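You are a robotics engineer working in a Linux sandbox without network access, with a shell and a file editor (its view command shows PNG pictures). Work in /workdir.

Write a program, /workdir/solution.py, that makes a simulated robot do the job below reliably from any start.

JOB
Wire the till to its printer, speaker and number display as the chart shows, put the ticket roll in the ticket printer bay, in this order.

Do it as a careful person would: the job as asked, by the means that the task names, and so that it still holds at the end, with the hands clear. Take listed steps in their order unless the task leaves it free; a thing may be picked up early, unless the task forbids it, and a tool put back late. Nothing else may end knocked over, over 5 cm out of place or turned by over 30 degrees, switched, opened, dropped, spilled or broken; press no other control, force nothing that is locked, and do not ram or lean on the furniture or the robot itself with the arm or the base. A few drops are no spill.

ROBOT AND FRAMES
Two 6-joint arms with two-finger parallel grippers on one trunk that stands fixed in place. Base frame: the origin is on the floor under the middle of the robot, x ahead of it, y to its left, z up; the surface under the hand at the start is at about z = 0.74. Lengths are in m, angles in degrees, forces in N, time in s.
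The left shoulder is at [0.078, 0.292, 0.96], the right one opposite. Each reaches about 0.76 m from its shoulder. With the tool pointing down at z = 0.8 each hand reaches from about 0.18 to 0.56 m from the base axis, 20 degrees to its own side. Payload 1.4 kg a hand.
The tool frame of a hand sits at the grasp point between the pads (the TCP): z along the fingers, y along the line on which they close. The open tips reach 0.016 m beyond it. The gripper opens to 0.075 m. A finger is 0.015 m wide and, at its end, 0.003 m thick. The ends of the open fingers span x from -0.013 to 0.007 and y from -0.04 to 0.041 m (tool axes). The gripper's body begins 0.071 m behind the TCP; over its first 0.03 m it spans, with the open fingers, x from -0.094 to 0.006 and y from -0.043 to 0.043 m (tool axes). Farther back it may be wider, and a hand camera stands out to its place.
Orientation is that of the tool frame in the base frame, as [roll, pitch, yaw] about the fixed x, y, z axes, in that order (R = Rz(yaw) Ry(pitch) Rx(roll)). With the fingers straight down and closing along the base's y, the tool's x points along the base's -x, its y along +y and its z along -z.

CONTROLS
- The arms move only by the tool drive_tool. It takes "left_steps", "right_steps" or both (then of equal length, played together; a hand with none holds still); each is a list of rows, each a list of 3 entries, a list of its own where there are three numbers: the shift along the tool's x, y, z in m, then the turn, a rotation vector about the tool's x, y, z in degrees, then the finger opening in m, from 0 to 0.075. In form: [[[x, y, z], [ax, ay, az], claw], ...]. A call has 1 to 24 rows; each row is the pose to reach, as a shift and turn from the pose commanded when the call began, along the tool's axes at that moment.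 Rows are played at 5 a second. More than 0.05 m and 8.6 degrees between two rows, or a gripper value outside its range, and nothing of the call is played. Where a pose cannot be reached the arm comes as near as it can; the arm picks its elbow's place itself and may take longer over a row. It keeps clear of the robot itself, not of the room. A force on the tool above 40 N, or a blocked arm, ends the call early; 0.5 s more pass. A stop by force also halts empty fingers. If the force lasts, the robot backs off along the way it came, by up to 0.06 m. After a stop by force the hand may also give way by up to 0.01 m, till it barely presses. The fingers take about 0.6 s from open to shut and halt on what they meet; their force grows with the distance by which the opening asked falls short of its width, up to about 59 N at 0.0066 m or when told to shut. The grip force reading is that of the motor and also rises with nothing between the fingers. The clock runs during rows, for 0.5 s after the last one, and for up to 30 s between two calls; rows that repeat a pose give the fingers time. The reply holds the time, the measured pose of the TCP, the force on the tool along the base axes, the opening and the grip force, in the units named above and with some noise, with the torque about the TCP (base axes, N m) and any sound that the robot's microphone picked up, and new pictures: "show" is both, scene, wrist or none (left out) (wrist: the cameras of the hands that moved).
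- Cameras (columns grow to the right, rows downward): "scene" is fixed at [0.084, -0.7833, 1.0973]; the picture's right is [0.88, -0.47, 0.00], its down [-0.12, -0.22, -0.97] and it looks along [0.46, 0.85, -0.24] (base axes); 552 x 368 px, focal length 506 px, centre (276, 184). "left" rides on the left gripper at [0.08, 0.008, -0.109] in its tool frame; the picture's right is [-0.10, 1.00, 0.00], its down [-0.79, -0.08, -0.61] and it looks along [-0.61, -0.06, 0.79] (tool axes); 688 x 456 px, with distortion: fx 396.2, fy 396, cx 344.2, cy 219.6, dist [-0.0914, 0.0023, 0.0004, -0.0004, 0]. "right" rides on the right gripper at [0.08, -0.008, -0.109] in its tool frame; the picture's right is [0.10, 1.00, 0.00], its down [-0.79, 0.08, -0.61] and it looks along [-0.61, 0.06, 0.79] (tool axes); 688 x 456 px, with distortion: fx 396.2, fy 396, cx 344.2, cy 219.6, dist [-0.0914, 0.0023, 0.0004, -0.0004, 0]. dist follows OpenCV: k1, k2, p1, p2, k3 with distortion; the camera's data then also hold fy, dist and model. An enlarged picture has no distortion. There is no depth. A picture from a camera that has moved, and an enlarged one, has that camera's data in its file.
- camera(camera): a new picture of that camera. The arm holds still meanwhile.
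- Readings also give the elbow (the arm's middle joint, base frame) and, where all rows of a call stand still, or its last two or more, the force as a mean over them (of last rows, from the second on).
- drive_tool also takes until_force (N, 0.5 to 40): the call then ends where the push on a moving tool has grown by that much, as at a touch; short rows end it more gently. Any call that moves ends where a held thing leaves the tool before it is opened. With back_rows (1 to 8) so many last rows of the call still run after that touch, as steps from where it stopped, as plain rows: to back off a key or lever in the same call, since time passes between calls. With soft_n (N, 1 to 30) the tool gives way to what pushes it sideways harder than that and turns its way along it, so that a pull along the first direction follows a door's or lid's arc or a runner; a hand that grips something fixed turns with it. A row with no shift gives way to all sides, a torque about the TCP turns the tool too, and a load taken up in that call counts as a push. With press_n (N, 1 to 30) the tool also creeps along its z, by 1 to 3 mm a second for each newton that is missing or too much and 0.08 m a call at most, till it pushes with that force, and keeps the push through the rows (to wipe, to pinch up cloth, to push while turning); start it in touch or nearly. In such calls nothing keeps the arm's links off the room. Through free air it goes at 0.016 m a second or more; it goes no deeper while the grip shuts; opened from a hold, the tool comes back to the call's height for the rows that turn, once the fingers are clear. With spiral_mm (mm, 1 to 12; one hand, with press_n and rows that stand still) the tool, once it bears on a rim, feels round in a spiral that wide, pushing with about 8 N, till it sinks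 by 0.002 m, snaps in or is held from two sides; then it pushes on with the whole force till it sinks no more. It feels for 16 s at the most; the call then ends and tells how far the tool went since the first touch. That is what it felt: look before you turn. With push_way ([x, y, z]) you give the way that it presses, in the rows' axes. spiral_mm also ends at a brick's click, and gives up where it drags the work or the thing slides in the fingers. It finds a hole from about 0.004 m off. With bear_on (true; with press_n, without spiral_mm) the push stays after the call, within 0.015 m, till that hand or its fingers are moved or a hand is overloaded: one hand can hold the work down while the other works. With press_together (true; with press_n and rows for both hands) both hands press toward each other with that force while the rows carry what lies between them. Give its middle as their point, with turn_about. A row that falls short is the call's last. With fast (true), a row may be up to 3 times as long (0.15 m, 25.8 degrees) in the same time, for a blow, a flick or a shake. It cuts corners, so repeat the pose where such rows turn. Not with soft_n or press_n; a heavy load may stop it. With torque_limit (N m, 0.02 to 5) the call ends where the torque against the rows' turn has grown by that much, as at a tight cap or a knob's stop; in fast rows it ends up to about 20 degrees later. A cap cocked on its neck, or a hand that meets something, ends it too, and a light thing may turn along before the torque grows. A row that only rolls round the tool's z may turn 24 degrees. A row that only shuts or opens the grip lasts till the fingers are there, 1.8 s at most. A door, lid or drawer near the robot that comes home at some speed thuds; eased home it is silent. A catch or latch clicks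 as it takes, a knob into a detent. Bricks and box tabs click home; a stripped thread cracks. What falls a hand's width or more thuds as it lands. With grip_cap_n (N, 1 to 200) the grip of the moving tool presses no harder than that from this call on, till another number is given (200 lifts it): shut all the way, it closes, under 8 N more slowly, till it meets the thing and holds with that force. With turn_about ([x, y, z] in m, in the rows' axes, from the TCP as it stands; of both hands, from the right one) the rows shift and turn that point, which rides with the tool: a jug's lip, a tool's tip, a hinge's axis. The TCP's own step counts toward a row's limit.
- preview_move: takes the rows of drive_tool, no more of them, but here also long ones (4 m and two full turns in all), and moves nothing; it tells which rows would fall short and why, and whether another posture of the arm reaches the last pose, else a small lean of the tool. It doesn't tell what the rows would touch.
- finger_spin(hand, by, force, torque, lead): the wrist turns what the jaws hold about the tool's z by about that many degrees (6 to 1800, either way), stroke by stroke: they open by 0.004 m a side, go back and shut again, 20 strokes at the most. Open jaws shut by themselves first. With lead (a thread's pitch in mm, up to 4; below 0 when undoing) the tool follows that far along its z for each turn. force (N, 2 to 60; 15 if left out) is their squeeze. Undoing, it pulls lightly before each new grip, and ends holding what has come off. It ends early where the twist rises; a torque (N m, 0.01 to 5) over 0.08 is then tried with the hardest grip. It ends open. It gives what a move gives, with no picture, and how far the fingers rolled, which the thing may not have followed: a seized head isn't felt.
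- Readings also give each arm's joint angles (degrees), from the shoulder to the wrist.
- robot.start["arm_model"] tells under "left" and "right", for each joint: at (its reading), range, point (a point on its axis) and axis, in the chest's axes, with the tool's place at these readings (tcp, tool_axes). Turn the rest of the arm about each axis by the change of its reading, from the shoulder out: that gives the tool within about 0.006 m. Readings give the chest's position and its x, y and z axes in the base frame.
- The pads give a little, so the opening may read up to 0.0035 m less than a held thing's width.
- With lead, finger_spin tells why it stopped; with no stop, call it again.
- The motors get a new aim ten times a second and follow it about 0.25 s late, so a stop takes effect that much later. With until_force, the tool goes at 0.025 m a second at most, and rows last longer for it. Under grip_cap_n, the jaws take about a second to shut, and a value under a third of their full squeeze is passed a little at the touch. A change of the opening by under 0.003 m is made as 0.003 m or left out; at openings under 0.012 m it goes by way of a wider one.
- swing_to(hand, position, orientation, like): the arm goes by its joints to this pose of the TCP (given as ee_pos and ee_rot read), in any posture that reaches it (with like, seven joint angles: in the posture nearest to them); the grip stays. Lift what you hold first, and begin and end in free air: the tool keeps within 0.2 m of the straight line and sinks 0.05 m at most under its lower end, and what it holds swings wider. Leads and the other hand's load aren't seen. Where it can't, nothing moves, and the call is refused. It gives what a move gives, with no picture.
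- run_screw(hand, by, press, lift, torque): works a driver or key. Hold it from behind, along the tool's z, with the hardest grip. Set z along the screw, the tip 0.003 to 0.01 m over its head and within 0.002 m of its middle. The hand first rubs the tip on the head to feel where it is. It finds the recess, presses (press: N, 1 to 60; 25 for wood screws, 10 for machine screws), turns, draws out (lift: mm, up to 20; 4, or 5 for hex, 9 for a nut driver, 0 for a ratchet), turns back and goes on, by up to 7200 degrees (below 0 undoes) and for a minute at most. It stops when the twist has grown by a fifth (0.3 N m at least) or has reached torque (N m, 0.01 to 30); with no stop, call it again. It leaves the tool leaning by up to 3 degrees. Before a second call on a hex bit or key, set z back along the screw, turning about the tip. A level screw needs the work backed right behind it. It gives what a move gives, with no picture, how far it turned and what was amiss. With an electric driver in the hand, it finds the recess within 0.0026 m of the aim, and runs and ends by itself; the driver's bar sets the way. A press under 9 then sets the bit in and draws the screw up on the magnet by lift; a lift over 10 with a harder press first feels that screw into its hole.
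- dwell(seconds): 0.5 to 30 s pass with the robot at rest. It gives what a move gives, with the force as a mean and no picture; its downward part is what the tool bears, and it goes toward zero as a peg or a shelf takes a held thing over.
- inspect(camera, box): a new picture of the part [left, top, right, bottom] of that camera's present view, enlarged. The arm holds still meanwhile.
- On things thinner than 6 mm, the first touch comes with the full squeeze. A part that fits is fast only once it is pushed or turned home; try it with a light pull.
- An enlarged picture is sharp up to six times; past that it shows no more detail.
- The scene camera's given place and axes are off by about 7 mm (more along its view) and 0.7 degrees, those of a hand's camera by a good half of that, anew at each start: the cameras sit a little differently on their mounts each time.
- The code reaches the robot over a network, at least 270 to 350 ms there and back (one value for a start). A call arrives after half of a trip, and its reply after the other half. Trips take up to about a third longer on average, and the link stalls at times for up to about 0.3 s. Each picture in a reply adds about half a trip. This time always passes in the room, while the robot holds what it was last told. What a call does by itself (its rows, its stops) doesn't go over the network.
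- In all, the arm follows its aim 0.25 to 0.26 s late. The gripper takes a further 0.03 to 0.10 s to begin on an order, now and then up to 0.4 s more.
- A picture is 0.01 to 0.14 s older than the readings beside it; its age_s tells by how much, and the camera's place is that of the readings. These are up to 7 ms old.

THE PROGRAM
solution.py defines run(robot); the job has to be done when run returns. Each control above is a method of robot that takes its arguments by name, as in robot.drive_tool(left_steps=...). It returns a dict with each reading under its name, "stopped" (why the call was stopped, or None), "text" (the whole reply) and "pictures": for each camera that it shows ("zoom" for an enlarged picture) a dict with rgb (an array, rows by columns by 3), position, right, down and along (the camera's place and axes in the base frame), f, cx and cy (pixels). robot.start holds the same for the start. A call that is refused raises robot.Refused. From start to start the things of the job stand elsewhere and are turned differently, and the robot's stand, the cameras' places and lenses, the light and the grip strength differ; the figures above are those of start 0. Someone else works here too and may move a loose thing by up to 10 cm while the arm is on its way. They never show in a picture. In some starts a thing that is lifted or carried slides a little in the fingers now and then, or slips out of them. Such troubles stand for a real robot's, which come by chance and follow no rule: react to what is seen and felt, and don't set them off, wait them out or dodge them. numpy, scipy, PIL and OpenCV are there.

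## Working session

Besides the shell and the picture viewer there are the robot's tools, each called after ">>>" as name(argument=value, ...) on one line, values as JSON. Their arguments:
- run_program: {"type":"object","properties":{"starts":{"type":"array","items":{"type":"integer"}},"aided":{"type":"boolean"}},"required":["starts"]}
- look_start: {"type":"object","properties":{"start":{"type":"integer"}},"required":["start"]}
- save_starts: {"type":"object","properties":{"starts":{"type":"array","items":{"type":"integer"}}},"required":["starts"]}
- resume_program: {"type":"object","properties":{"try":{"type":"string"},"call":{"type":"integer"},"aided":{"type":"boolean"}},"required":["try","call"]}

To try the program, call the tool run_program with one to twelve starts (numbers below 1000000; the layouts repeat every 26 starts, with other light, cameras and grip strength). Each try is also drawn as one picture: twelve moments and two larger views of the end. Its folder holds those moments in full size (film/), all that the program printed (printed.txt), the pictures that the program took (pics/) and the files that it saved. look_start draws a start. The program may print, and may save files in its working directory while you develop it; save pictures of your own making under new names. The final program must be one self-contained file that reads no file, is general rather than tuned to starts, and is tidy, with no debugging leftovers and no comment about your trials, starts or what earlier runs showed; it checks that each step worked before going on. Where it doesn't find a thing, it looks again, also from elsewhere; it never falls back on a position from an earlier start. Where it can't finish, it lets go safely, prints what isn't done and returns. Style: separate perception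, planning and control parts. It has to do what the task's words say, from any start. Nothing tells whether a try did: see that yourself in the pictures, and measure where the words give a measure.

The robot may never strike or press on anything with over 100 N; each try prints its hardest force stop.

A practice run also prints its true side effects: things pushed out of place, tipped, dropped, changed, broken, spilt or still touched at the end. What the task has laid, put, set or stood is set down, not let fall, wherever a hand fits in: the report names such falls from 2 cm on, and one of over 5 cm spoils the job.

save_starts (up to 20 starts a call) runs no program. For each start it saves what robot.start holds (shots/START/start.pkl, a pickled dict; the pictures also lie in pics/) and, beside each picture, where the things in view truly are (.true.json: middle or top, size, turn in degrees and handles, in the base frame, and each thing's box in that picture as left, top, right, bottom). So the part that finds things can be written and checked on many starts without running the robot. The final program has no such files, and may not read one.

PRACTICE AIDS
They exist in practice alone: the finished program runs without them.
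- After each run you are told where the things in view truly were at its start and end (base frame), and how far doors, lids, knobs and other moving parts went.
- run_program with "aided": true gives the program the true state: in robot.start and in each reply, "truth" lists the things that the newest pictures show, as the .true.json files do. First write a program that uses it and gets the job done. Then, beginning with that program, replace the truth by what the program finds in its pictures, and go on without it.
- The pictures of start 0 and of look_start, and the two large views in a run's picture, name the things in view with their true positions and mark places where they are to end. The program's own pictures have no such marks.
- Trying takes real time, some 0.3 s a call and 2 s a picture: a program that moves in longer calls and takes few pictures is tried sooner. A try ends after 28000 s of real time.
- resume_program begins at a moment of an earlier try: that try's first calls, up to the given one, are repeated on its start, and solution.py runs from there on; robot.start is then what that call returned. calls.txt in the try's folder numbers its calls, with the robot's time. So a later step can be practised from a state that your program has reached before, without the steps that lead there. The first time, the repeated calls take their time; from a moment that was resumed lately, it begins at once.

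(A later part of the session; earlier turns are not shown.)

```bash
cd /workdir; cat src/30_camera.py src/40_world.py
```

```text
# ======================================================================================
# Perception: pictures, and the printed marks on the devices
# ======================================================================================

class Picture:
    """One picture, with the camera's pose as read and as best known (x right, y down, z ahead)."""

    def __init__(self, data):
        axes = Rotation.from_matrix(np.c_[data["right"], data["down"], data["along"]]).as_matrix()
        self.read_pose = self.pose = frame(axes, data["position"])
        self.focal = np.array([data["f"], data.get("fy", data["f"])])
        self.centre = np.array([data["cx"], data["cy"]]) - PIXEL_SHIFT
        self.lens = np.array(data.get("dist", np.zeros(5)), float)
        self.rgb = np.asarray(data["rgb"], np.float32)
        self.size = np.array(self.rgb.shape[1::-1])
        self.grey = self.rgb[..., :2].min(axis=2)

    def distorted(self, flat):
        k1, k2, p1, p2, k3 = self.lens[:5]
        x, y = flat[..., 0], flat[..., 1]
        r2 = np.minimum(x * x + y * y, 2.5)
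        radial = 1 + r2 * (k1 + r2 * (k2 + r2 * k3))
        return np.stack([x * radial + 2 * p1 * x * y + p2 * (r2 + 2 * x * x),
                         y * radial + 2 * p2 * x * y + p1 * (r2 + 2 * y * y)], axis=-1)

    def pixels(self, points, pose=None):
        local = carry(inverse(self.pose if pose is None else pose), points)
        return self.distorted(local[..., :2] / np.maximum(local[..., 2:], 1e-3)) * self.focal + self.centre

    def rays(self, pixels):
        seen = (np.asarray(pixels, float) - self.centre) / self.focal
        flat = seen.copy()
        for _ in range(8):
            flat += seen - self.distorted(flat)
        return unit(np.concatenate([flat, np.ones_like(flat[..., :1])], axis=-1)) @ self.pose[:3, :3].T

    def on_level(self, pixels, z):
        """Where the pixels' rays meet the level plane at height z."""
        rays, eye = self.rays(pixels), self.pose[:3, 3]
        return eye + rays * (z - eye[2]) / np.minimum(rays[..., 2:], -1e-3)

    def holds(self, pixels, margin=1):
        return np.all((pixels >= margin) & (pixels <= self.size - 1 - margin), axis=-1)

    def sample(self, image, pixels, interpolation=cv2.INTER_LINEAR):
        return cv2.remap(image, pixels.astype(np.float32), None, interpolation, borderMode=cv2.BORDER_REPLICATE)


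PIXEL_SHIFT = 0.5
PRINT_STEP = 0.1


@lru_cache(maxsize=None)
def printed(device, area):
    """An area (left, bottom, right, top; mm) of a device's face, drawn from its model."""
    left, bottom, right, top = area
    step = PRINT_STEP / 2
    image = np.full((round((top - bottom) / step), round((right - left) / step)), FACES[device].paint, np.uint8)
    for outlines, shade in FACES[device].shapes:
        corners = [np.round((((o - (left, top)) * (1, -1)) / step - 0.5) * 16).astype(np.int32) for o in outlines]
        cv2.fillPoly(image, corners, shade, shift=4)
    return cv2.resize(image, None, fx=0.5, fy=0.5, interpolation=cv2.INTER_AREA).astype(np.float32)


def peak(scores):
    """Sub-pixel place (column, row) and height of the highest score, or None at the border."""
    row, column = np.unravel_index(scores.argmax(), scores.shape)
    if not (0 < row < scores.shape[0] - 1 and 0 < column < scores.shape[1] - 1):
        return None
    lines = scores[row, column - 1:column + 2], scores[row - 1:row + 2, column]
    fine = [0.5 * (a - c) / min(a - 2 * b + c, -1e-9) for a, b, c in lines]
    return np.add((column, row), fine), scores[row, column]


def is_golden(picture, corners):
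    """Whether a quadrangle of the picture has the speaker's paint, which tells its label from the till's."""
    grid = np.linspace(np.linspace(*corners[:2], 8), np.linspace(*corners[:1:-1], 8), 16)
    _, green, blue = np.median(picture.sample(picture.rgb, grid), axis=(0, 1))
    return blue < 0.42 * green


def match_area(picture, device, pose, area, reach, least_scale=1.0):
    """Seeks an area of a face within reach (mm) of where it is expected.

    Gives its middle in the device's frame, the pixel that shows it and the correlation, or None.
    """
    middle, size = np.add(area[:2], area[2:]) / 2, np.subtract(area[2:], area[:2])
    proud = SOCKET_PROUD if area in FACES[device].sockets.values() else 0.0
    probe = carry(pose, face_points(middle + np.array([(0, 0), (1, 0), (0, 1)])))
    sight = unit(probe[0] - picture.pose[:3, 3])
    pixels = picture.pixels(probe)
    scale = np.linalg.norm(pixels[1:] - pixels[0], axis=1)
    if (sight @ pose[:3, 0] < 0.25 or sight @ picture.pose[:3, 2] < 0.6 or scale.min() < least_scale
            or not picture.holds(pixels[0], margin=-reach * scale.min())):
        return None
    count = np.maximum(np.round(size * np.minimum(scale * (1.0 if reach > 4 else 2.0), 8)), 4).astype(int)
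    step = size / count
    pad = np.ceil(reach / step).astype(int) + 1
    grid = np.stack(np.meshgrid(*[np.arange(n + 2 * p) - (n - 1) / 2 - p for n, p in zip(count, pad)]), axis=-1)
    where = picture.pixels(carry(pose, face_points(middle + grid * step * (1, -1), proud)))
    is_digit = device == "display" and area[1] > 80
    seen = picture.sample(picture.rgb[..., 0].copy() if is_digit else picture.grey, where, cv2.INTER_CUBIC)
    blur = 0.6 / scale / PRINT_STEP
    model = cv2.GaussianBlur(printed(device, area), (0, 0), blur[0], sigmaY=blur[1])
    model = cv2.resize(model, tuple(count.tolist()), interpolation=cv2.INTER_AREA)
    found = peak(cv2.matchTemplate(seen, model, cv2.TM_CCOEFF_NORMED))
    if found is None:
        return None
    place = middle + (found[0] - pad) * step * (1, -1)
    corners = picture.pixels(carry(pose, face_points(box_outline(*place, *size * 0.9))))
    if not picture.holds(corners, 0).all():
        return None
    if area in FACES[device].landmarks and is_golden(picture, corners) != (device == "speaker"):
        return None
    return face_points(middle, proud), picture.pixels(carry(pose, face_points(place, proud))), found[1]


def match_glimpse(picture, device, pose, window, reach):
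    """Tells which part of a face a picture shows in a window where that part is expected.

    Gives the point of the device at the window's middle, its pixel and the correlation, or None.
    """
    middle, size = np.add(window[:2], window[2:]) / 2, np.subtract(window[2:], window[:2])
    grid = np.stack(np.meshgrid(*[np.arange(n) - (n - 1) / 2 for n in np.round(size / PRINT_STEP)]), axis=-1)
    where = picture.pixels(carry(pose, face_points(middle + grid * PRINT_STEP * (1, -1))))
    if not picture.holds(where).all():
        return None
    area = (*np.floor(middle - size / 2 - reach).tolist(), *np.ceil(middle + size / 2 + reach).tolist())
    pixel_size = size[0] / np.linalg.norm(where[0, 0] - where[0, -1])
    model = cv2.GaussianBlur(printed(device, area), (0, 0), 0.7 * pixel_size / PRINT_STEP)
    found = peak(cv2.matchTemplate(model, picture.sample(picture.grey, where, cv2.INTER_CUBIC), cv2.TM_CCOEFF_NORMED))
    if found is None:
        return None
    place = (area[0], area[3]) + (found[0] + np.array(where.shape[1::-1]) / 2) * PRINT_STEP * (1, -1)
    return face_points(place), picture.pixels(carry(pose, face_points(middle))), found[1]


def match_fingertip(picture, tool, side, opening, reach):
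    """Seeks a finger's end against a lighter ground; gives its tip in the tool frame and its pixel."""
    corners = finger_end(side, opening)
    outline = picture.pixels(carry(tool, corners))
    tip = corners[:4].mean(axis=0)
    expected = picture.pixels(carry(tool, tip))
    scale = picture.focal[0] * MM / np.linalg.norm(tip - CAMERA_AT)
    low, size = np.round(expected - np.array([8, 4]) * scale), np.round(np.array([16, 13]) * scale).astype(int)
    model = np.ones(size[::-1] * 4, np.float32)
    hull = cv2.convexHull(np.round((((outline - low) + 0.5) * 4 - 0.5) * 16).astype(np.int32))
    cv2.fillConvexPoly(model, hull, 0.0, shift=4)
    model = cv2.GaussianBlur(cv2.resize(model, tuple(size.tolist()), interpolation=cv2.INTER_AREA), (0, 0), 0.7)
    pad = int(reach * scale)
    grid = np.stack(np.meshgrid(*[np.arange(-pad, n + pad) for n in size]), axis=-1) + low
    found = peak(cv2.matchTemplate(picture.sample(picture.rgb.max(axis=2), grid), model, cv2.TM_CCOEFF_NORMED))
    if found is None or found[1] < 0.9:
        return None
    return tip, expected + found[0] - pad


def yellowness(picture):
    rgb = cv2.GaussianBlur(picture.rgb, (0, 0), 1.5) + 1
    cast = np.median(rgb / rgb.mean(axis=2, keepdims=True), axis=(0, 1))
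    rgb = rgb / cast
    brightness = rgb.max(axis=2)
    return (rgb[..., :2].min(axis=2) - rgb[..., 2]) / (brightness + 10), brightness / np.median(brightness)


def find_row(pictures):
    """Rough pose of the row of devices: where the cream, yellow and black boxes fit the colours best."""
    maps = []
    for picture in pictures:
        yellow, bright = yellowness(picture)
        cream, gold, dark = (yellow > 0.13) & (yellow < 0.47), yellow >= 0.47, (bright < 0.62) & (yellow < 0.13)
        grey = ~(cream | gold | dark)
        black = 0.5 * dark - 0.7 * grey
        looks = {"till": 1.0 * cream - grey, "speaker": 2.0 * gold - grey, "printer": black, "display": black}
        maps.append({d: cv2.GaussianBlur(m.astype(np.float32), (0, 0), 3) for d, m in looks.items()})
    inner = {}
    for device, boxes in SOLIDS.items():
        box = np.add(boxes[0], np.tile([0.012, -0.012], 3))
        counts = (4, 4, 2) if device == "till" else (2, 2, 3)
        lines = [np.linspace(box[2 * i], box[2 * i + 1], n) for i, n in enumerate(counts)]
        inner[device] = np.array(list(itertools.product(*lines))) + (0, ROW[device], 0)

    def best(xs, ys, headings):
        places = np.array([(x, y, 0) for x in xs for y in ys])
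        results = []
        for heading in headings:
            score = np.zeros(len(places))
            for (picture, looks), device in itertools.product(zip(pictures, maps), DEVICES):
                points = places[:, None] + carry(level_frame(0, 0, heading), inner[device])
                pixels = picture.pixels(points)
                seen = picture.holds(pixels) & ((points - picture.pose[:3, 3]) @ picture.pose[:3, 2] > 0.05)
                score += (picture.sample(looks[device], pixels) * seen).sum(axis=1)
            results.append((score.max(), *places[score.argmax(), :2], heading))
        return max(results)

    _, x, y, heading = best(np.arange(0.2, 0.8, 0.025), np.arange(-0.6, 0.6, 0.025), np.arange(-72, 73, 8) * DEG)
    near = np.linspace(-1, 1, 9)
    score, x, y, heading = best(x + 0.03 * near, y + 0.03 * near, heading + 10 * DEG * near)
    return level_frame(x, y, heading), score


class Bearings:
    """One hand's estimate of where the devices stand, and of how it and its camera differ from their readings.

    An iterated Kalman filter over the devices' places, the joints' steady offsets, their play, which
    changes as the arm moves, and the error of the camera's mount. An offset of the first joint only
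    turns all that this hand sees and does alike, so it is left at zero.
    """
    SPREADS = {"offset": np.array([0.01, 1.5, 1.5, 3.5, 1.5, 1.5]) * DEG,
               "play": np.array([0.28, 0.15, 0.15, 0.25, 0.25, 0.35]) * DEG,
               "mount": np.array([7 * MM, 5 * MM, 8 * MM, 0.5 * DEG, 0.5 * DEG, 0.5 * DEG]),
               **{device: np.array([0.03, 0.04, 8 * DEG]) for device in DEVICES}}

    def __init__(self, kinematics, row):
        self.kinematics, self.row = kinematics, row
        ends = np.cumsum([len(s) for s in self.SPREADS.values()])
        self.part = {name: np.arange(end - len(s), end) for (name, s), end in zip(self.SPREADS.items(), ends)}
        self.state = np.zeros(ends[-1])
        self.covariance = np.diag(np.concatenate(list(self.SPREADS.values())) ** 2)
        self.joints = self.read = self.slip = None
        self.found, self.studied, self.tips_seen = set(), set(), set()
        for device in DEVICES:
            self.forget(device)

    def expect(self, device, pose):
        """Forgets what is known of a device, but for a rough place."""
        self.state[self.part[device]] = (*pose[:2, 3], heading_of(pose))
        self.blend(device, 0.0, self.SPREADS[device])
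        self.found.discard(device)
        self.studied.discard(device)

    def forget(self, device):
        """Expects a device only in its rough place in the row, going by another one that has been found."""
        other = next((d for d in DEVICES[::-1] if d != device and d in self.found), None)
        row = self.row if other is None else self.device(other) @ frame(None, (0, -ROW[other], 0))
        self.expect(device, row @ frame(None, (0, ROW[device], 0)))

    def learn_from(self, other):
        for device in other.found - self.found:
            self.expect(device, other.device(device))

    def blend(self, name, keep, spread):
        """Keeps a share of what is known about a part of the state and adds fresh uncertainty."""
        part, keep = self.part[name], np.broadcast_to(keep, len(spread))
        self.covariance[part] *= keep[:, None]
        self.covariance[:, part] *= keep
        self.covariance[part, part] += np.square(spread)

    def note_reading(self, read, joints):
        if self.joints is not None:
            keep = np.exp(-np.abs(joints - self.joints) / (0.5 * DEG))
            self.state[self.part["play"]] *= keep
            self.blend("play", keep, self.SPREADS["play"] * np.sqrt(1 - keep ** 2))
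        self.read, self.joints = read, joints
        self.slip = read @ inverse(self.kinematics.chain(joints)[0])

    def device(self, name, state=None):
        return level_frame(*(self.state if state is None else state)[self.part[name]])

    def socket(self, port):
        """Frame at the mouth of a socket, x pointing into it."""
        area = FACES[port.device].sockets[port.lead.device]
        return self.device(port.device) @ frame(None, face_points(np.add(area[:2], area[2:]) / 2, SOCKET_PROUD))

    def seat(self):
        """The roll's pose in the printer's bay."""
        return self.device("printer") @ frame(None, ROLL_SEAT)

    def clearance(self, points):
        """Distance of each point from the nearest device; negative inside one."""
        distances = []
        for device, boxes in SOLIDS.items():
            local = carry(inverse(self.device(device)), points)
            distances += [box_distance(local, box) for box in boxes]
        return np.min(distances, axis=0)

    def hides(self, eye, points):
        """Whether a device stands between the eye and each point."""
        return self.clearance(np.linspace(eye + 0 * points, points, 60)).min(axis=0) < 0

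    def joint_errors(self, state=None):
        state = self.state if state is None else state
        return state[self.part["offset"]] + state[self.part["play"]]

    def tool(self, state=None):
        """Where the hand truly is."""
        return self.slip @ self.kinematics.chain(self.joints + self.joint_errors(state))[0]

    def mounted(self, on_tool, state=None):
        """Where a camera truly is that is said to sit thus on the tool."""
        state = self.state if state is None else state
        pivot = frame(None, CAMERA_AT)
        return self.tool(state) @ nudged(pivot, state[self.part["mount"]]) @ inverse(pivot) @ on_tool

    def camera(self, picture, state=None):
        return self.mounted(inverse(self.read) @ picture.read_pose, state)

    def solve(self, picture, sightings, noise, start):
        """The state and covariance that best explain sightings (owner, point, pixel), and who agrees."""
        owners = np.array([s[0] for s in sightings])
        points, pixels = (np.array([s[i] for s in sightings]) for i in (1, 2))
        noise = np.where(owners == "tool", 2 * noise, noise)[:, None]
        active = np.concatenate([part for name, part in self.part.items() if name not in DEVICES or name in owners])
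        state = start.copy()

        def misfit(values):
            trial = state.copy()
            trial[active] = values
            placed = np.empty_like(points)
            for owner in set(owners):
                pose = self.tool(trial) if owner == "tool" else self.device(owner, trial)
                placed[owners == owner] = carry(pose, points[owners == owner])
            return ((picture.pixels(placed, self.camera(picture, trial)) - pixels) / noise).ravel()

        prior = np.linalg.inv(self.covariance)
        for tolerance in (100, 30, 10, 4, 2.5, 2.5):
            error, slope = jacobian(misfit, state[active])
            distance = np.linalg.norm(error.reshape(-1, 2), axis=1)
            weight = np.repeat(1 / (1 + (distance / tolerance) ** 2) ** 2, 2)
            information, pull = prior.copy(), prior @ (state - self.state)
            information[np.ix_(active, active)] += slope.T @ (slope * weight[:, None])
            pull[active] += slope.T @ (weight * error)
            state -= np.linalg.solve(information, pull)
        return state, np.linalg.inv(information), distance < 4

    def doubts(self, picture):
        """For each device, how far it may be from where this camera expects it."""
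        def places(state):
            view = inverse(self.camera(picture, state))
            return np.concatenate([carry(view @ self.device(d, state), (0, 0, SOCKET_V * MM)) for d in DEVICES])

        slopes = np.split(jacobian(places, self.state)[1], len(DEVICES))
        return {d: np.sqrt(np.linalg.eigvalsh(s @ self.covariance @ s.T)[-1]) for d, s in zip(DEVICES, slopes)}

    def search(self, picture, device):
        """Sightings of a device's labels, sought widely and at several distances."""
        best = []
        for depth, twist in itertools.product(np.arange(-0.06, 0.061, 0.02), (-8 * DEG, 0, 8 * DEG)):
            pose = nudged(self.device(device), (depth, 0, 0, 0, 0, twist))
            found = [match_area(picture, device, pose, area, 60, 0.6) for area in FACES[device].landmarks]
            found = [f for f in found if f and f[2] > 0.66]
            best = max(best, found, key=lambda group: sum(f[2] - 0.5 for f in group))
        return [(device, *f[:2]) for f in best]

    def sightings(self, picture, state, device, areas, reach, least_score, least_scale):
        pose = self.device(device, state)
        matches = [match_area(picture, device, pose, area, reach, least_scale) for area in areas]
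        return [(device, *match[:2]) for match in matches if match and match[2] > least_score]

    def fingertips(self, picture, opening):
        if opening < OPEN - 0.5 * MM or not picture.lens.any():
            return []
        tips = [match_fingertip(picture, self.tool(), side, OPEN, 3 if side in self.tips_seen else 16) for side in (-1, 1)]
        return [("tool", *tip) for tip in tips if tip]

    def observe(self, picture, opening):
        """Takes in a picture of the hand's camera and sets its pose. Gives the marks that it confirmed."""
        self.blend("till", 1.0, np.array([0.3 * MM, 0.3 * MM, 0.05 * DEG]))
        state = self.state
        picture.pose = self.camera(picture)
        noise = 0.25 if picture.lens.any() else 0.4
        tips, doubts, rough = self.fingertips(picture, opening), self.doubts(picture), []
        for device in DEVICES:
            if doubts[device] < 6 * MM:
                rough += self.sightings(picture, state, device, FACES[device].landmarks, 16, 0.66, 0.6)
            elif picture.lens.any():
                rough += self.search(picture, device)
        sure = {device for device in DEVICES if doubts[device] < 2 * MM}
        if rough:
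            state = self.solve(picture, tips + rough, 1.5 * picture.focal[0] / 400, state)[0]
        for reach, slack in ((3.4, 3), (1.6, 1)):
            picture.pose, seen = self.camera(picture, state), list(tips)
            for device in sure | {s[0] for s in rough}:
                letters = self.sightings(picture, state, device, FACES[device].letters, reach, 0.8, 1.1)
                if len(letters) >= 5 or device in sure:
                    seen += letters + self.sightings(picture, state, device, FACES[device].marks, reach, 0.8, 1.1)
            if not seen:
                picture.pose = self.camera(picture)
                return []
            state, covariance, agree = self.solve(picture, seen, noise * slack, state)
        self.state, self.covariance = state, (covariance + covariance.T) / 2
        picture.pose = self.camera(picture)
        seen = [s for s, ok in zip(seen, agree) if ok]
        self.tips_seen |= {np.sign(s[1][1]) for s in seen if s[0] == "tool"}
        self.found |= {device for device in DEVICES if sum(s[0] == device for s in seen) >= 5}
        return [s for s in seen if s[0] != "tool"]

    def glimpse(self, picture, port, opening, reach):
        """Takes in what shows of a socket's label between the shut fingers. Tells whether it was made out."""
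        device, pose, to_tool = port.device, self.device(port.device), inverse(self.tool())
        area = FACES[device].sockets[port.lead.device]
        places = (area[0] + area[2]) / 2 + np.arange(-20, 20, 0.5)
        rows = LABEL_V - 7, LABEL_V + 6.5
        free = [past_fingers(carry(to_tool @ pose, face_points(np.c_[places, np.full(len(places), v)])),
                             carry(to_tool, picture.pose[:3, 3]), opening, 0.7 * MM) for v in rows]
        places = places[free[0] & free[1]]
        if len(places) < 10:
            return False
        match = match_glimpse(picture, device, pose, (places[0], rows[0], places[-1], rows[1]), reach)
        if match is None or match[2] < 0.85:
            return False
        self.state, self.covariance, _ = self.solve(picture, [(device, *match[:2])], 0.5, self.state)
        picture.pose = self.camera(picture)
        picture.marks.append((device, *match[:2]))
        return True

    def read_bay(self, picture):
        """Takes in the word on the floor of the printer's bay. Tells whether it was made out."""
        self.blend("printer", 1.0, np.array([2 * MM, 2 * MM, 0.5 * DEG]))
        state = self.state
        for areas, reach in ((FACES["bay"].landmarks, 14), (FACES["bay"].letters, 2.5)):
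            picture.pose, floor = self.camera(picture, state), self.device("printer", state) @ BAY_FLOOR
            matches = [match_area(picture, "bay", floor, area, reach) for area in areas]
            seen = [("printer", carry(BAY_FLOOR, match[0]), match[1]) for match in matches if match and match[2] > 0.7]
            if 2 * len(seen) <= len(areas):
                picture.pose = self.camera(picture)
                return False
            state, covariance, _ = self.solve(picture, seen, 0.4, state)
        self.state, self.covariance = state, (covariance + covariance.T) / 2
        picture.pose = self.camera(picture)
        picture.marks += seen
        return True
```

```bash
cd /workdir; cat src/50_outlines.py src/70_planning.py
```

```text
# ======================================================================================
# Perception: plugs
# ======================================================================================

def tint(picture, colour):
    """How much more of the colour each pixel has than grey, cream or yellow would."""
    red, green, blue = np.moveaxis(picture.rgb, 2, 0)
    return {"blue": lambda: blue - np.maximum(red, green),
            "green": lambda: green - np.maximum(red, blue),
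            "red": lambda: 0.7 * (red - 2 * green + np.minimum(green, blue))}[colour]()


def tinted(picture, colour):
    """The tint as a share of the brightness."""
    return tint(picture, colour) / (picture.rgb.max(axis=2) + 12)


def hull_outline(corners, eye, rounding, spacing):
    """Points and outward normals along the outline of a rounded convex body, as seen from the eye."""
    ahead = unit(corners.mean(axis=0) - eye)
    across = unit(np.cross(ahead, np.eye(3)[np.abs(ahead).argmin()]))
    local = (corners - eye) @ np.c_[across, np.cross(ahead, across), ahead]
    order = cv2.convexHull((local[:, :2] / local[:, 2:]).astype(np.float32), returnPoints=False).ravel()
    starts, ends = corners[order], corners[np.roll(order, -1)]
    sides = unit(np.cross(starts - eye, ends - eye))
    sides *= -np.sign(sides @ ahead)[:, None]
    points, normals = [], []
    for start, end, before, side in zip(starts, ends, np.roll(sides, 1, axis=0), sides):
        bend = int(rounding * np.linalg.norm(side - before) / spacing + 0.5)
        run = int(np.linalg.norm(np.cross(end - start, ahead)) / spacing + 0.5)
        points += [np.tile(start, (bend, 1)), np.linspace(start, end, 2 * run + 1)[1::2]]
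        normals += [unit(np.linspace(before, side, 2 * bend + 1)[1::2]), np.tile(side, (run, 1))]
    points, normals = np.vstack(points), np.vstack(normals)
    return points + rounding * normals, normals


def plug_outline(lead, eye):
    """Points and outward normals along the outline of a plug's body and boot, in its frame."""
    r = lead.rounding
    core = box_corners((r - lead.length, -r, r - lead.width / 2, lead.width / 2 - r,
                        r - lead.height / 2, lead.height / 2 - r))
    body, body_normals = hull_outline(core, eye, r, 0.7 * MM)
    share = np.linspace(0, 1, 12)
    axis = np.outer(-lead.length - share * lead.boot, (1, 0, 0))
    radii = np.interp(share, (0, 1), lead.boot_radii)
    stub = np.vstack([axis, axis[-1] - np.outer(np.arange(1, 6), (1.5 * MM, 0, 0))])
    off_stub = np.linalg.norm(np.cross(unit(body - eye)[:, None], stub - eye), axis=2)
    free = (off_stub > np.pad(radii, (0, 5), "edge") + 0.7 * MM).all(axis=1)
    side = unit(np.cross((1, 0, 0), eye))
    boot_normals = np.repeat([side, -side], len(axis) - 2, axis=0)
    boot = np.tile(axis[1:-1], (2, 1)) + boot_normals * np.tile(radii[1:-1], 2)[:, None]
    depth = np.linalg.norm(body - eye, axis=1).mean()
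    beyond = (eye + unit(boot - eye) * depth) @ body_normals.T - np.sum(body * body_normals, axis=1)
    clear = beyond.max(axis=1) > 1.0 * MM
    return np.vstack([body[free], boot[clear]]), np.vstack([body_normals[free], boot_normals[clear]])


def seek_edges(picture, image, pixels, ways, reach, least_step):
    """How far along each way (pixels) the image falls most steeply, and whether it does so clearly."""
    step = max(0.5, reach / 12)
    offsets = np.arange(-reach - 3 * step, reach + 3.01 * step, step)
    lines = picture.sample(image, pixels[:, None] + offsets[:, None] * ways[:, None])
    fall = -ndimage.gaussian_filter1d(lines, 1.6, axis=1, order=1, mode="nearest")
    nearness = np.exp(-0.5 * (offsets / reach) ** 2)
    at = np.clip((fall * nearness).argmax(axis=1), 1, len(offsets) - 2)
    rows = np.arange(len(at))
    before, best, after = fall[rows, at - 1], fall[rows, at], fall[rows, at + 1]
    fine = 0.5 * (before - after) / np.minimum(before - 2 * best + after, -1e-9)
    inner, outer = lines[rows, np.maximum(at - 4, 0)], lines[rows, np.minimum(at + 4, len(offsets) - 1)]
    clear = (inner - outer > least_step) & (np.abs(fine) < 1) & picture.holds(pixels, margin=2)
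    return offsets[at] + np.clip(fine, -1, 1) * step, clear, inner, outer


def fit_outline(picture, outline, edges, pose, spread, reaches, guess=None):
    """Moves a body until its outline lies on the picture's edges.

    outline(pose) gives its points and normals, edges(pixels, ways, reach) the offsets of the edges
    and which were found. The body is taken to lie within the spread (a step's six parts) of the
    pose. Gives its pose and the share of the outline that the picture confirms.
    """
    step = np.zeros(6) if guess is None else gap(pose, guess)
    share = 0.0
    for reach in reaches:
        placed = nudged(pose, step)
        points, normals = outline(placed)
        pixels = picture.pixels(carry(placed, points))
        ways = picture.pixels(carry(placed, points + normals * MM)) - pixels
        scale = np.median(np.linalg.norm(ways, axis=1))
        ways = unit(ways)
        offsets, found = edges(pixels, ways, max(reach / MM * scale, 1.5))
        if found.sum() < 10:
            return placed, 0.0
        points, ways, goals = points[found], ways[found], (pixels + ways * offsets[:, None])[found]
        noise = 0.3 + 0.1 * scale

        def misfit(trial):
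            return np.sum((picture.pixels(carry(nudged(pose, trial), points)) - goals) * ways, axis=1) / noise

        for slack in (0.6, 0.3):
            error, slope = jacobian(misfit, step)
            weight = 1 / (1 + (error / max(slack * reach / MM * scale / noise, 1.0)) ** 2) ** 2
            information = slope.T @ (slope * weight[:, None]) + np.diag(spread ** -2.0)
            step = step - np.linalg.solve(information, slope.T @ (weight * error) + step / spread ** 2)
        share = (np.abs(misfit(step)) < 2).sum() / len(found)
    return nudged(pose, step), share


def fit_plug(picture, lead, pose, spread, reach, guess=None, fingers=None):
    """Fits a plug's outline; fingers gives the hand's pose and opening where it holds the plug."""
    image = cv2.GaussianBlur(tint(picture, lead.colour), (0, 0), 0.6)

    def outline(placed):
        points, normals = plug_outline(lead, carry(inverse(placed), picture.pose[:3, 3]))
        if fingers is None:
            return points, normals
        to_tool = inverse(fingers[0])
        free = past_fingers(carry(to_tool @ placed, points), carry(to_tool, picture.pose[:3, 3]), fingers[1], 0.0)
        return points[free], normals[free]

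    def edges(pixels, ways, reach):
        offsets, clear, inner, outer = seek_edges(picture, image, pixels, ways, reach, 3)
        level = np.clip(0.15 * np.percentile(inner, 85), 3, 7)
        coloured = inner > (level if fingers is None else -25)
        return offsets, clear & coloured & (inner - outer > level) & (outer < 0.6 * np.maximum(inner, 0))

    reaches = np.geomspace(reach, 0.7 * MM, 5)
    return fit_outline(picture, outline, edges, pose, spread, reaches, guess)


LYING_SPREAD = np.array([0.02, 0.02, 1.5 * MM, 2 * DEG, 2 * DEG, 30 * DEG])
NEAR_SPREAD = np.array([0.4 * MM, 8 * MM, 4 * MM, 2 * DEG, 2 * DEG, 8 * DEG])
HELD_SPREAD = np.array([4 * MM, 2 * MM, 3 * MM, 1.5 * DEG, 6 * DEG, 1.5 * DEG])
SEATED_SPREAD = np.array([8 * MM, 2 * MM, 1 * MM, 2 * DEG, 3 * DEG, 3 * DEG])


def levelled(pose):
    return level_frame(*pose[:2, 3], heading_of(pose), pose[2, 3])


def lead_mask(picture, lead):
    mask = cv2.GaussianBlur(tinted(picture, lead.colour), (0, 0), 0.8) > 0.2
    return cv2.morphologyEx(mask.astype(np.uint8), cv2.MORPH_CLOSE, np.ones((3, 3), np.uint8))


def lead_points(picture, lead):
    """Points on the table, some millimetres apart, that show the lead's colour."""
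    rows, columns = np.nonzero(lead_mask(picture, lead))
    return np.unique(np.round(picture.on_level(np.c_[columns, rows], CABLE_Z) / (3 * MM)), axis=0) * 3 * MM


def lead_course(points, end):
    """Follows a cable's points from its end. Gives (distance, level frame with x towards the end) pairs."""
    points = np.vstack([end, points[np.linalg.norm(points - end, axis=1) < 0.2]])
    links = cdist(points, points)
    along = dijkstra(np.where(links < 0.025, links, 0), indices=0)
    distances = np.arange(0.03, 0.19, 0.01)
    parts = [points[np.abs(along - distance) < 0.005] for distance in distances]
    places = [part.mean(axis=0) if len(part) and part.std(axis=0).max() < 5 * MM else None for part in parts]
    return [(distance, level_frame(*place[:2], np.arctan2(*(before - after)[1::-1]), CABLE_Z))
            for distance, before, place, after in zip(distances[1:], places, places[1:], places[2:])
            if all(each is not None for each in (before, place, after))]


def plug_lumps(picture, mask, level):
    """The middles of the patches of a mask that, at this height, are too thick to be cable."""
    inside = cv2.distanceTransform(mask, cv2.DIST_L2, 5)
    rows, columns = np.nonzero(inside > 2)
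    depth = (picture.on_level(np.c_[columns, rows], level) - picture.pose[:3, 3]) @ picture.pose[:3, 2]
    thick = np.zeros(mask.shape, bool)
    thick[rows, columns] = (inside[rows, columns] * depth / picture.focal[0] > 4.6 * MM) & (depth < 0.7)
    labels, count = ndimage.label(thick)
    return [picture.on_level((column, row), level)
            for row, column in ndimage.center_of_mass(thick, labels, np.arange(1, count + 1))]


def lying_plug(picture, lead, mask, middle):
    """The pose of a plug that lies flat and in full view about this middle, or None."""
    soft = cv2.GaussianBlur(mask.astype(np.float32), (0, 0), 1.0)
    neck = np.outer(np.linspace(0.2, 1.2, 6) * -lead.boot - lead.length, (1, 0, 0))

    def cover(pose, points):
        return picture.sample(soft, picture.pixels(carry(pose, points[None]))).mean()

    def contrast(pose):
        points, normals = plug_outline(lead, carry(inverse(pose), picture.pose[:3, 3]))
        return cover(pose, points - 1.5 * MM * normals) - cover(pose, points + 1.5 * MM * normals)

    poses = [frame(turn(UP * heading), middle) @ frame(None, -lead.middle) for heading in np.arange(0, 360, 12) * DEG]
    scores = [contrast(pose) for pose in poses]
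    peaks = [i for i in np.argsort(scores)[::-1] if scores[i] >= max(0.25, *np.roll(scores, 1 - i)[:3])]
    fits = [fit_plug(picture, lead, poses[i], LYING_SPREAD, 4 * MM) for i in peaks[:3]]
    fits = [(pose, share) for pose, share in fits
            if share > 0.65 and abs(pose[2, 3] - middle[2] - 2 * MM) < 9 * MM and cover(pose, neck) > 0.6]
    return levelled(max(fits, key=lambda fit: fit[1])[0]) if fits else None


@dataclass(eq=False)
class LooseEnd:
    """An end of a lead: its plug's middle, the plug's pose if that is plain to see, and the cable behind it."""
    middle: np.ndarray
    plug: np.ndarray = None
    course: list = ()

    @property
    def heading(self):
        return heading_of(self.course[0][1] if self.plug is None else self.plug)


def loose_ends(picture, lead, bearings, filled):
    """The ends of a lead that lie about, and not in one of the filled ports."""
    eye, mask, points, ends = picture.pose[:3, 3], lead_mask(picture, lead), lead_points(picture, lead), []
    plugged = [carry(bearings.socket(port), lead.middle) for port in filled if port.lead == lead]
    for middle in plug_lumps(picture, mask, TABLE_Z + lead.height / 2):
        near_plugged = any(np.linalg.norm(np.cross(unit(middle - eye), plug - eye)) < 0.025 for plug in plugged)
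        if not near_plugged and not bearings.hides(eye, middle):
            ends.append(LooseEnd(middle, lying_plug(picture, lead, mask, middle), lead_course(points, middle)))
    return [end for end in ends if end.plug is not None or len(end.course) >= 3]


def plug_near(picture, lead, pose):
    """The pose of a lying plug if it is seen close to this one, else None."""
    def fit(aside):
        return fit_plug(picture, lead, pose, NEAR_SPREAD, 4 * MM, nudged(pose, (0, *aside, 0, 0, 0)))

    plug, share = fit((0, 0))
    if share < 0.7:
        asides = itertools.product(np.array([-12, -6, 0, 6, 12]) * MM, np.array([-4, 0, 4]) * MM)
        plug, share = max(map(fit, asides), key=lambda entry: entry[1])
    return levelled(plug) if share > 0.6 else None


def stands_out(picture, lead, socket):
    """How far a plug stands out of a socket: infinitely if none is there, None if the picture does not tell."""
    def fit(out):
        return fit_plug(picture, lead, socket, SEATED_SPREAD, 4 * MM, nudged(socket, (-out, 0, 0, 0, 0, 0)))

    plug, share = max(map(fit, (0, 6 * MM, 12 * MM)), key=lambda entry: entry[1])
    if share > 0.65:
        return -gap(socket, plug)[0]
    body = carry(socket, np.mgrid[-26:-11:2, -6:7:2, 0:1].T.reshape(1, -1, 3) * MM)
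    return np.inf if (picture.sample(tinted(picture, lead.colour), picture.pixels(body)) > 0.15).mean() < 0.2 else None


def held_plug(picture, lead, tool, held, opening):
    """The pose of a plug in the fingers, in the tool frame, sought round the last known one; or None."""
    def fit(step):
        pose, share = fit_plug(picture, lead, last, HELD_SPREAD, 2.5 * MM, nudged(last, step), (tool, opening))
        return share - 0.04 * np.linalg.norm(gap(last, pose) / HELD_SPREAD), pose

    last = tool @ held
    score, pose = fit(np.zeros(6))
    if score < 0.75:
        slips = itertools.product((-5 * MM, 0, 5 * MM), (-3 * MM, 0, 3 * MM), (-12 * DEG, 0, 12 * DEG))
        score, pose = max((fit((x, 0, z, 0, pitch, 0)) for x, z, pitch in slips), key=lambda entry: entry[0])
    return inverse(tool) @ pose if score > 0.55 else None


# ======================================================================================
# Planning
# ======================================================================================

PLUG_OPENING = 0.034
HOVER = 0.04
OVER_BAY = BAY_DEPTH + 0.012
BACK_OFF = np.array([0, 0, -0.05, 0, 0, 0])


@lru_cache(maxsize=None)
def hand_points(opening):
    """Points on the outside of the fingers, the gripper, the wrist and the camera, in the tool frame."""
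    corners = np.array(FINGER_PROFILE)
    profile = np.vstack([np.linspace(a, b, 4, endpoint=False) for a, b in zip(corners, corners[1:])])
    thickness = np.interp(profile[:, 1], (-0.05, 0.016), (0.03, 0.003))
    fingers = [np.c_[profile[:, 0], side * (opening / 2 + outer * thickness), profile[:, 1]]
               for side in (-1, 1) for outer in (0, 1)]
    blocks = [np.array(list(itertools.product(*[np.linspace(*box[i:i + 2], 4) for i in (0, 2, 4)])))
              for box in HAND_BLOCKS]
    return np.vstack(fingers + blocks)


def plug_grip(tilt):
    """The hand in the frame of a plug that it holds by the back of the body, the fingertips low on its sides."""
    axes = tool_axes(0, tilt)
    tip = finger_end(1, 0)[:4] @ axes.T
    nose = np.interp(tilt, (0, 45 * DEG), (10 * MM, 15.5 * MM))
    return frame(axes, (-nose - tip[:, 0].max(), 0, -3.3 * MM - tip[:, 2].min()))


def lead_grip(tilt):
    """The hand in a frame on a lying cable, with the fingertips on the table."""
    axes = tool_axes(0, tilt)
    tip = finger_end(1, 0)[:4] @ axes.T
    return frame(axes, (-tip[:, 0].mean(), 0, -2.5 * MM - tip[:, 2].min()))


def side_grip(tilt):
    """The hand in the frame of the roll, which it holds by the flat sides, just short of the core."""
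    return frame(tool_axes(0, tilt)) @ frame(None, (-1 * MM, 0, -21 * MM))


def girth_grip(tilt):
    """The hand in the frame of the roll, which it holds across its girth."""
    return frame(tool_axes(np.pi / 2, tilt), (0, -0.01 * np.sin(tilt), 0)) @ frame(None, (4 * MM, 0, -3 * MM))


def from_both_ends(kind, middle=np.zeros(3)):
    """Grips of a kind at several tilts, then the same turned round about a point."""
    grips = [kind(tilt * DEG) for tilt in (15, 0, 30, -15, 45)]
    return grips + [frame(turn(UP * np.pi), 2 * middle) @ grip for grip in grips]


def best_first(choices):
    """The things of (cost, thing) pairs, the cheapest first."""
    return [thing for _, thing in sorted(choices, key=lambda choice: choice[0])]


def between(start, end, stride=0.04, swing=7.5 * DEG):
    """Poses in even steps from start (left out) to end."""
    step = gap(start, end)
    count = int(max(np.linalg.norm(step[:3]) / stride, np.linalg.norm(step[3:]) / swing)) + 1
    return [nudged(start, step * k / count) for k in range(1, count + 1)]


def through(start, corners, stride=0.04, swing=7.5 * DEG):
    return [pose for a, b in zip([start, *corners], corners) for pose in between(a, b, stride, swing)]


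@dataclass
class Bench:
    """What both hands know of the table: the filled ports, points on the leads, the roll and its holder."""
    filled: set = field(default_factory=set)
    clutter: dict = field(default_factory=dict)
    roll: np.ndarray = None
    holder: np.ndarray = None

    def lead_points(self, but=None):
        return np.vstack([np.full((1, 3), 9.0), *(points for lead, points in self.clutter.items() if lead != but)])


class Planner:
    """Judges poses and finds ways for one hand."""

    def __init__(self, bearings, bench):
        self.bearings, self.kinematics, self.bench = bearings, bearings.kinematics, bench

    def room(self, points):
        """Distance of the points from the devices and from the other things that stand about."""
        things = [(self.bearings.socket(port), port.lead.box) for port in self.bench.filled]
        if self.bench.roll is not None:
            things.append((self.bench.roll, ROLL_BOX))
        others = [box_distance(carry(inverse(pose), points), box).min() for pose, box in things]
        return min([self.bearings.clearance(points).min(), *others])

    def hand_room(self, pose, opening):
        return self.room(carry(pose, hand_points(round(opening, 3))))

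    def joints(self, pose, near=None):
        """The joint readings that bring the hand truly to the pose, or None."""
        errors = self.bearings.joint_errors()
        near = self.bearings.joints if near is None else near
        joints = self.kinematics.solve(inverse(self.bearings.slip) @ pose, near + errors)
        if joints is None or self.kinematics.room(joints - errors) < 0.5 * DEG:
            return None
        return joints - errors

    def azimuth(self, point):
        """The heading from the shoulder to a point."""
        return np.arctan2(*(point[:2] - self.kinematics.points[0, :2])[::-1])

    def reaches(self, pose):
        """Whether the arm gets to the pose with some room left in each joint."""
        seed = np.r_[self.azimuth(pose[:3, 3]) * self.kinematics.axes[0, 2], np.radians([30, 100, 20, 90, 0])]
        joints = self.joints(pose, seed)
        return joints is not None and self.kinematics.room(joints) > 3 * DEG and joints[2] > 25 * DEG

    def path(self, poses):
        """The joint readings as the arm goes through the poses, or None if it cannot."""
        path = [self.bearings.joints]
        for pose in poses:
            path.append(self.joints(pose, path[-1]))
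            if path[-1] is None or np.abs(path[-1] - path[-2]).max() > 40 * DEG:
                return None
        return path[1:]

    def routes(self, goal, outside):
        """Corner poses of free ways to the goal for a hand with these outside points, the shortest first."""
        start = self.bearings.tool()

        def margins(pose):
            points = carry(pose, outside)
            return np.array([self.room(points), points[:, 2].min() - TABLE_Z])

        if margins(goal)[0] <= 0:
            return
        needed = np.minimum(0.02, np.minimum(margins(start), margins(goal)) - 2 * MM)
        back, low = -self.bearings.device("till")[:3, 0], min(start[2, 3], goal[2, 3])
        detours = itertools.product((0.0, 0.03, 0.06, 0.1, 0.16, 0.22), (0.0, 0.03, 0.07, -0.05, -0.1))
        for lift, retreat in sorted(detours, key=np.linalg.norm):
            vias = [shifted(end, back * retreat + UP * max(low + lift - end[2, 3], 0)) for end in (start, goal)]
            corners = [via for via, end in zip(vias, (start, goal)) if not np.allclose(via, end)] + [goal]
            if all((margins(pose) > needed).all() for pose in through(start, corners, 0.015)) \
                    and self.path(through(start, corners)):
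                yield corners

    def views(self, target, distance, headings=()):
        """Poses that show a point in the part of the picture that the fingers leave free."""
        row = heading_of(self.bearings.device("till"))
        for tilt, heading in itertools.product((10, -8, 25, -22, 38), (*headings, row, self.azimuth(target))):
            axes = tool_axes(heading, tilt * DEG)
            pose = frame(axes, target - axes @ (CAMERA_AT + distance * FREE_SIGHT))
            if self.hand_room(pose, OPEN) > 0.02 and self.reaches(pose) \
                    and not self.bearings.hides(carry(pose, CAMERA_AT), target):
                yield pose

    def face_views(self, port, back, height, tilt, side=0.0):
        """Poses that show a socket's label between the open fingers."""
        foot = self.bearings.socket(port) @ frame(None, (0, side, 0))
        foot[2, 3] = TABLE_Z
        for swing, nearer in itertools.product((0, 25, -25, 45, -45), (0, 0.03)):
            pose = foot @ frame(turn(UP * swing * DEG)) @ frame(tool_axes(0, tilt), (nearer - back, 0, height))
            if self.hand_room(pose, OPEN) > 0.012 and self.reaches(pose):
                yield pose

    def plugging_tilts(self, port):
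        """The tilts with which the hand can bring a plug right home in the port, the handiest first."""
        socket = self.bearings.socket(port)
        for tilt in np.array([44, 40, 36, 48, 52]) * DEG:
            home = socket @ plug_grip(tilt)
            if self.hand_room(home, port.lead.width) > 8 * MM and self.reaches(home) \
                    and self.reaches(shifted(home, -0.035 * socket[:3, 0])):
                yield tilt

    def can_grasp(self, pose):
        return (self.hand_room(pose, PLUG_OPENING) > 8 * MM and self.reaches(pose)
                and self.reaches(shifted(pose, HOVER * UP)))

    def can_take_roll(self, pose):
        return (carry(pose, hand_points(OPEN))[:, 2].min() > TABLE_Z + 6 * MM and self.hand_room(pose, OPEN) > 4 * MM
                and self.reaches(pose) and self.reaches(nudged(pose, BACK_OFF)))

    def roll_grips(self, roll, kind):
        """Grips of a kind on the roll, those with room to spare and an easy posture first."""
        grips = []
        for half_turn, tilt in itertools.product((0, np.pi), np.array([20, 5, 35, -10, 50, 55, 60, -25]) * DEG):
            grip = frame(turn(UP * half_turn)) @ kind(tilt)
            pose = roll @ grip
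            if self.can_take_roll(pose):
                skew = wrapped(np.arctan2(-pose[0, 1], pose[1, 1]) - self.azimuth(roll[:3, 3]))
                grips.append((abs(skew) + abs(tilt - 20 * DEG) - 100 * min(self.hand_room(pose, OPEN), 0.015), grip))
        return best_first(grips)

    def roll_spots(self):
        """Poses in which to stand the roll on a free part of the table, the freest first."""
        printer, spots = self.bearings.device("printer"), []
        for back, side in itertools.product((0.1, 0.15, 0.2), (0.06, 0.11, 0.16, 0.21)):
            place = carry(printer, (-back, side, ROLL_RADIUS))
            free = min(np.linalg.norm((self.bench.lead_points() - place)[:, :2], axis=1).min(),
                       np.linalg.norm(self.bench.holder[:3, 3] - place) - 0.04)
            reach = np.linalg.norm((place - self.kinematics.points[0])[:2])
            for skew in np.array([0, 40, -40, 65, -65, 90, -90, 180, 140, -140, 115, -115]) * DEG:
                spot = level_frame(*place[:2], self.azimuth(place) + skew, place[2])
                spots.append((abs(np.sin(skew)) + 15 * abs(reach - 0.4) - 100 * min(free, 0.055), spot))
        return best_first(spots)

    def loading_tilts(self):
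        """The tilts with which the hand can lower the roll into the bay."""
        for tilt in np.array([25, 35, 45, 55, 62]) * DEG:
            pose = self.bearings.seat() @ side_grip(tilt)
            if self.reaches(pose) and self.reaches(shifted(pose, (OVER_BAY + 0.005) * UP)):
                yield tilt

    def staging_spots(self, port, tail):
        """Poses in which to lay a plug before its port, with so much cable running straight back from it.

        Those straight ahead and clear of the other leads come first. None draws the cable taut.
        """
        lead, socket = port.lead, self.bearings.socket(port)
        socket[2, 3] = TABLE_Z + lead.height / 2
        anchors = [carry(self.bearings.socket(other), (-lead.length - 0.02, 0, 0))
                   for other in self.bench.filled if other.lead == lead]
        others, box, spots = self.bench.lead_points(but=lead), (lead.box[0] - 0.03, *lead.box[1:]), []
        for back, side, swing in itertools.product((0.07, 0.1, 0.13, 0.17), (0, 0.03, -0.03, 0.06, -0.06),
                                                   (0, 30, -30, 70, -70)):
            spot = socket @ frame(turn(UP * swing * DEG), (-back, side, 0))
            spans = [np.linalg.norm(carry(spot, (-lead.length - tail, 0, 0)) - anchor) for anchor in anchors]
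            if sum(spans) + tail + 0.035 < lead.cable:
                free = box_distance(carry(inverse(spot), others), box).min()
                spots.append((back + abs(side) + abs(swing) / 200 - 12 * min(free, 0.02), spot))
        return best_first(spots)

    def cable_holds(self, lead, course):
        """The places of a cable's course that lie clear of the other leads, the best to draw it by first."""
        others = self.bench.lead_points(but=lead)
        holds = [(np.linalg.norm(others - place[:3, 3], axis=1).min(), distance, place) for distance, place in course]
        return best_first((distance - 4 * min(free, 0.03), (distance, place)) for free, distance, place in holds
                          if free > 0.016)

    def parkings(self):
        """Poses high up beside the shoulder, out of the other arm's way."""
        shoulder = self.kinematics.points[0]
        for height, swing, reach in itertools.product((0.25, 0.21), (25, 45, 10), (0.28, 0.34)):
            heading = np.sign(shoulder[1]) * swing * DEG
            pose = frame(tool_axes(heading, 15 * DEG), carry(level_frame(*shoulder[:2], heading), (reach, 0, height)))
            if self.reaches(pose):
                yield pose
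```

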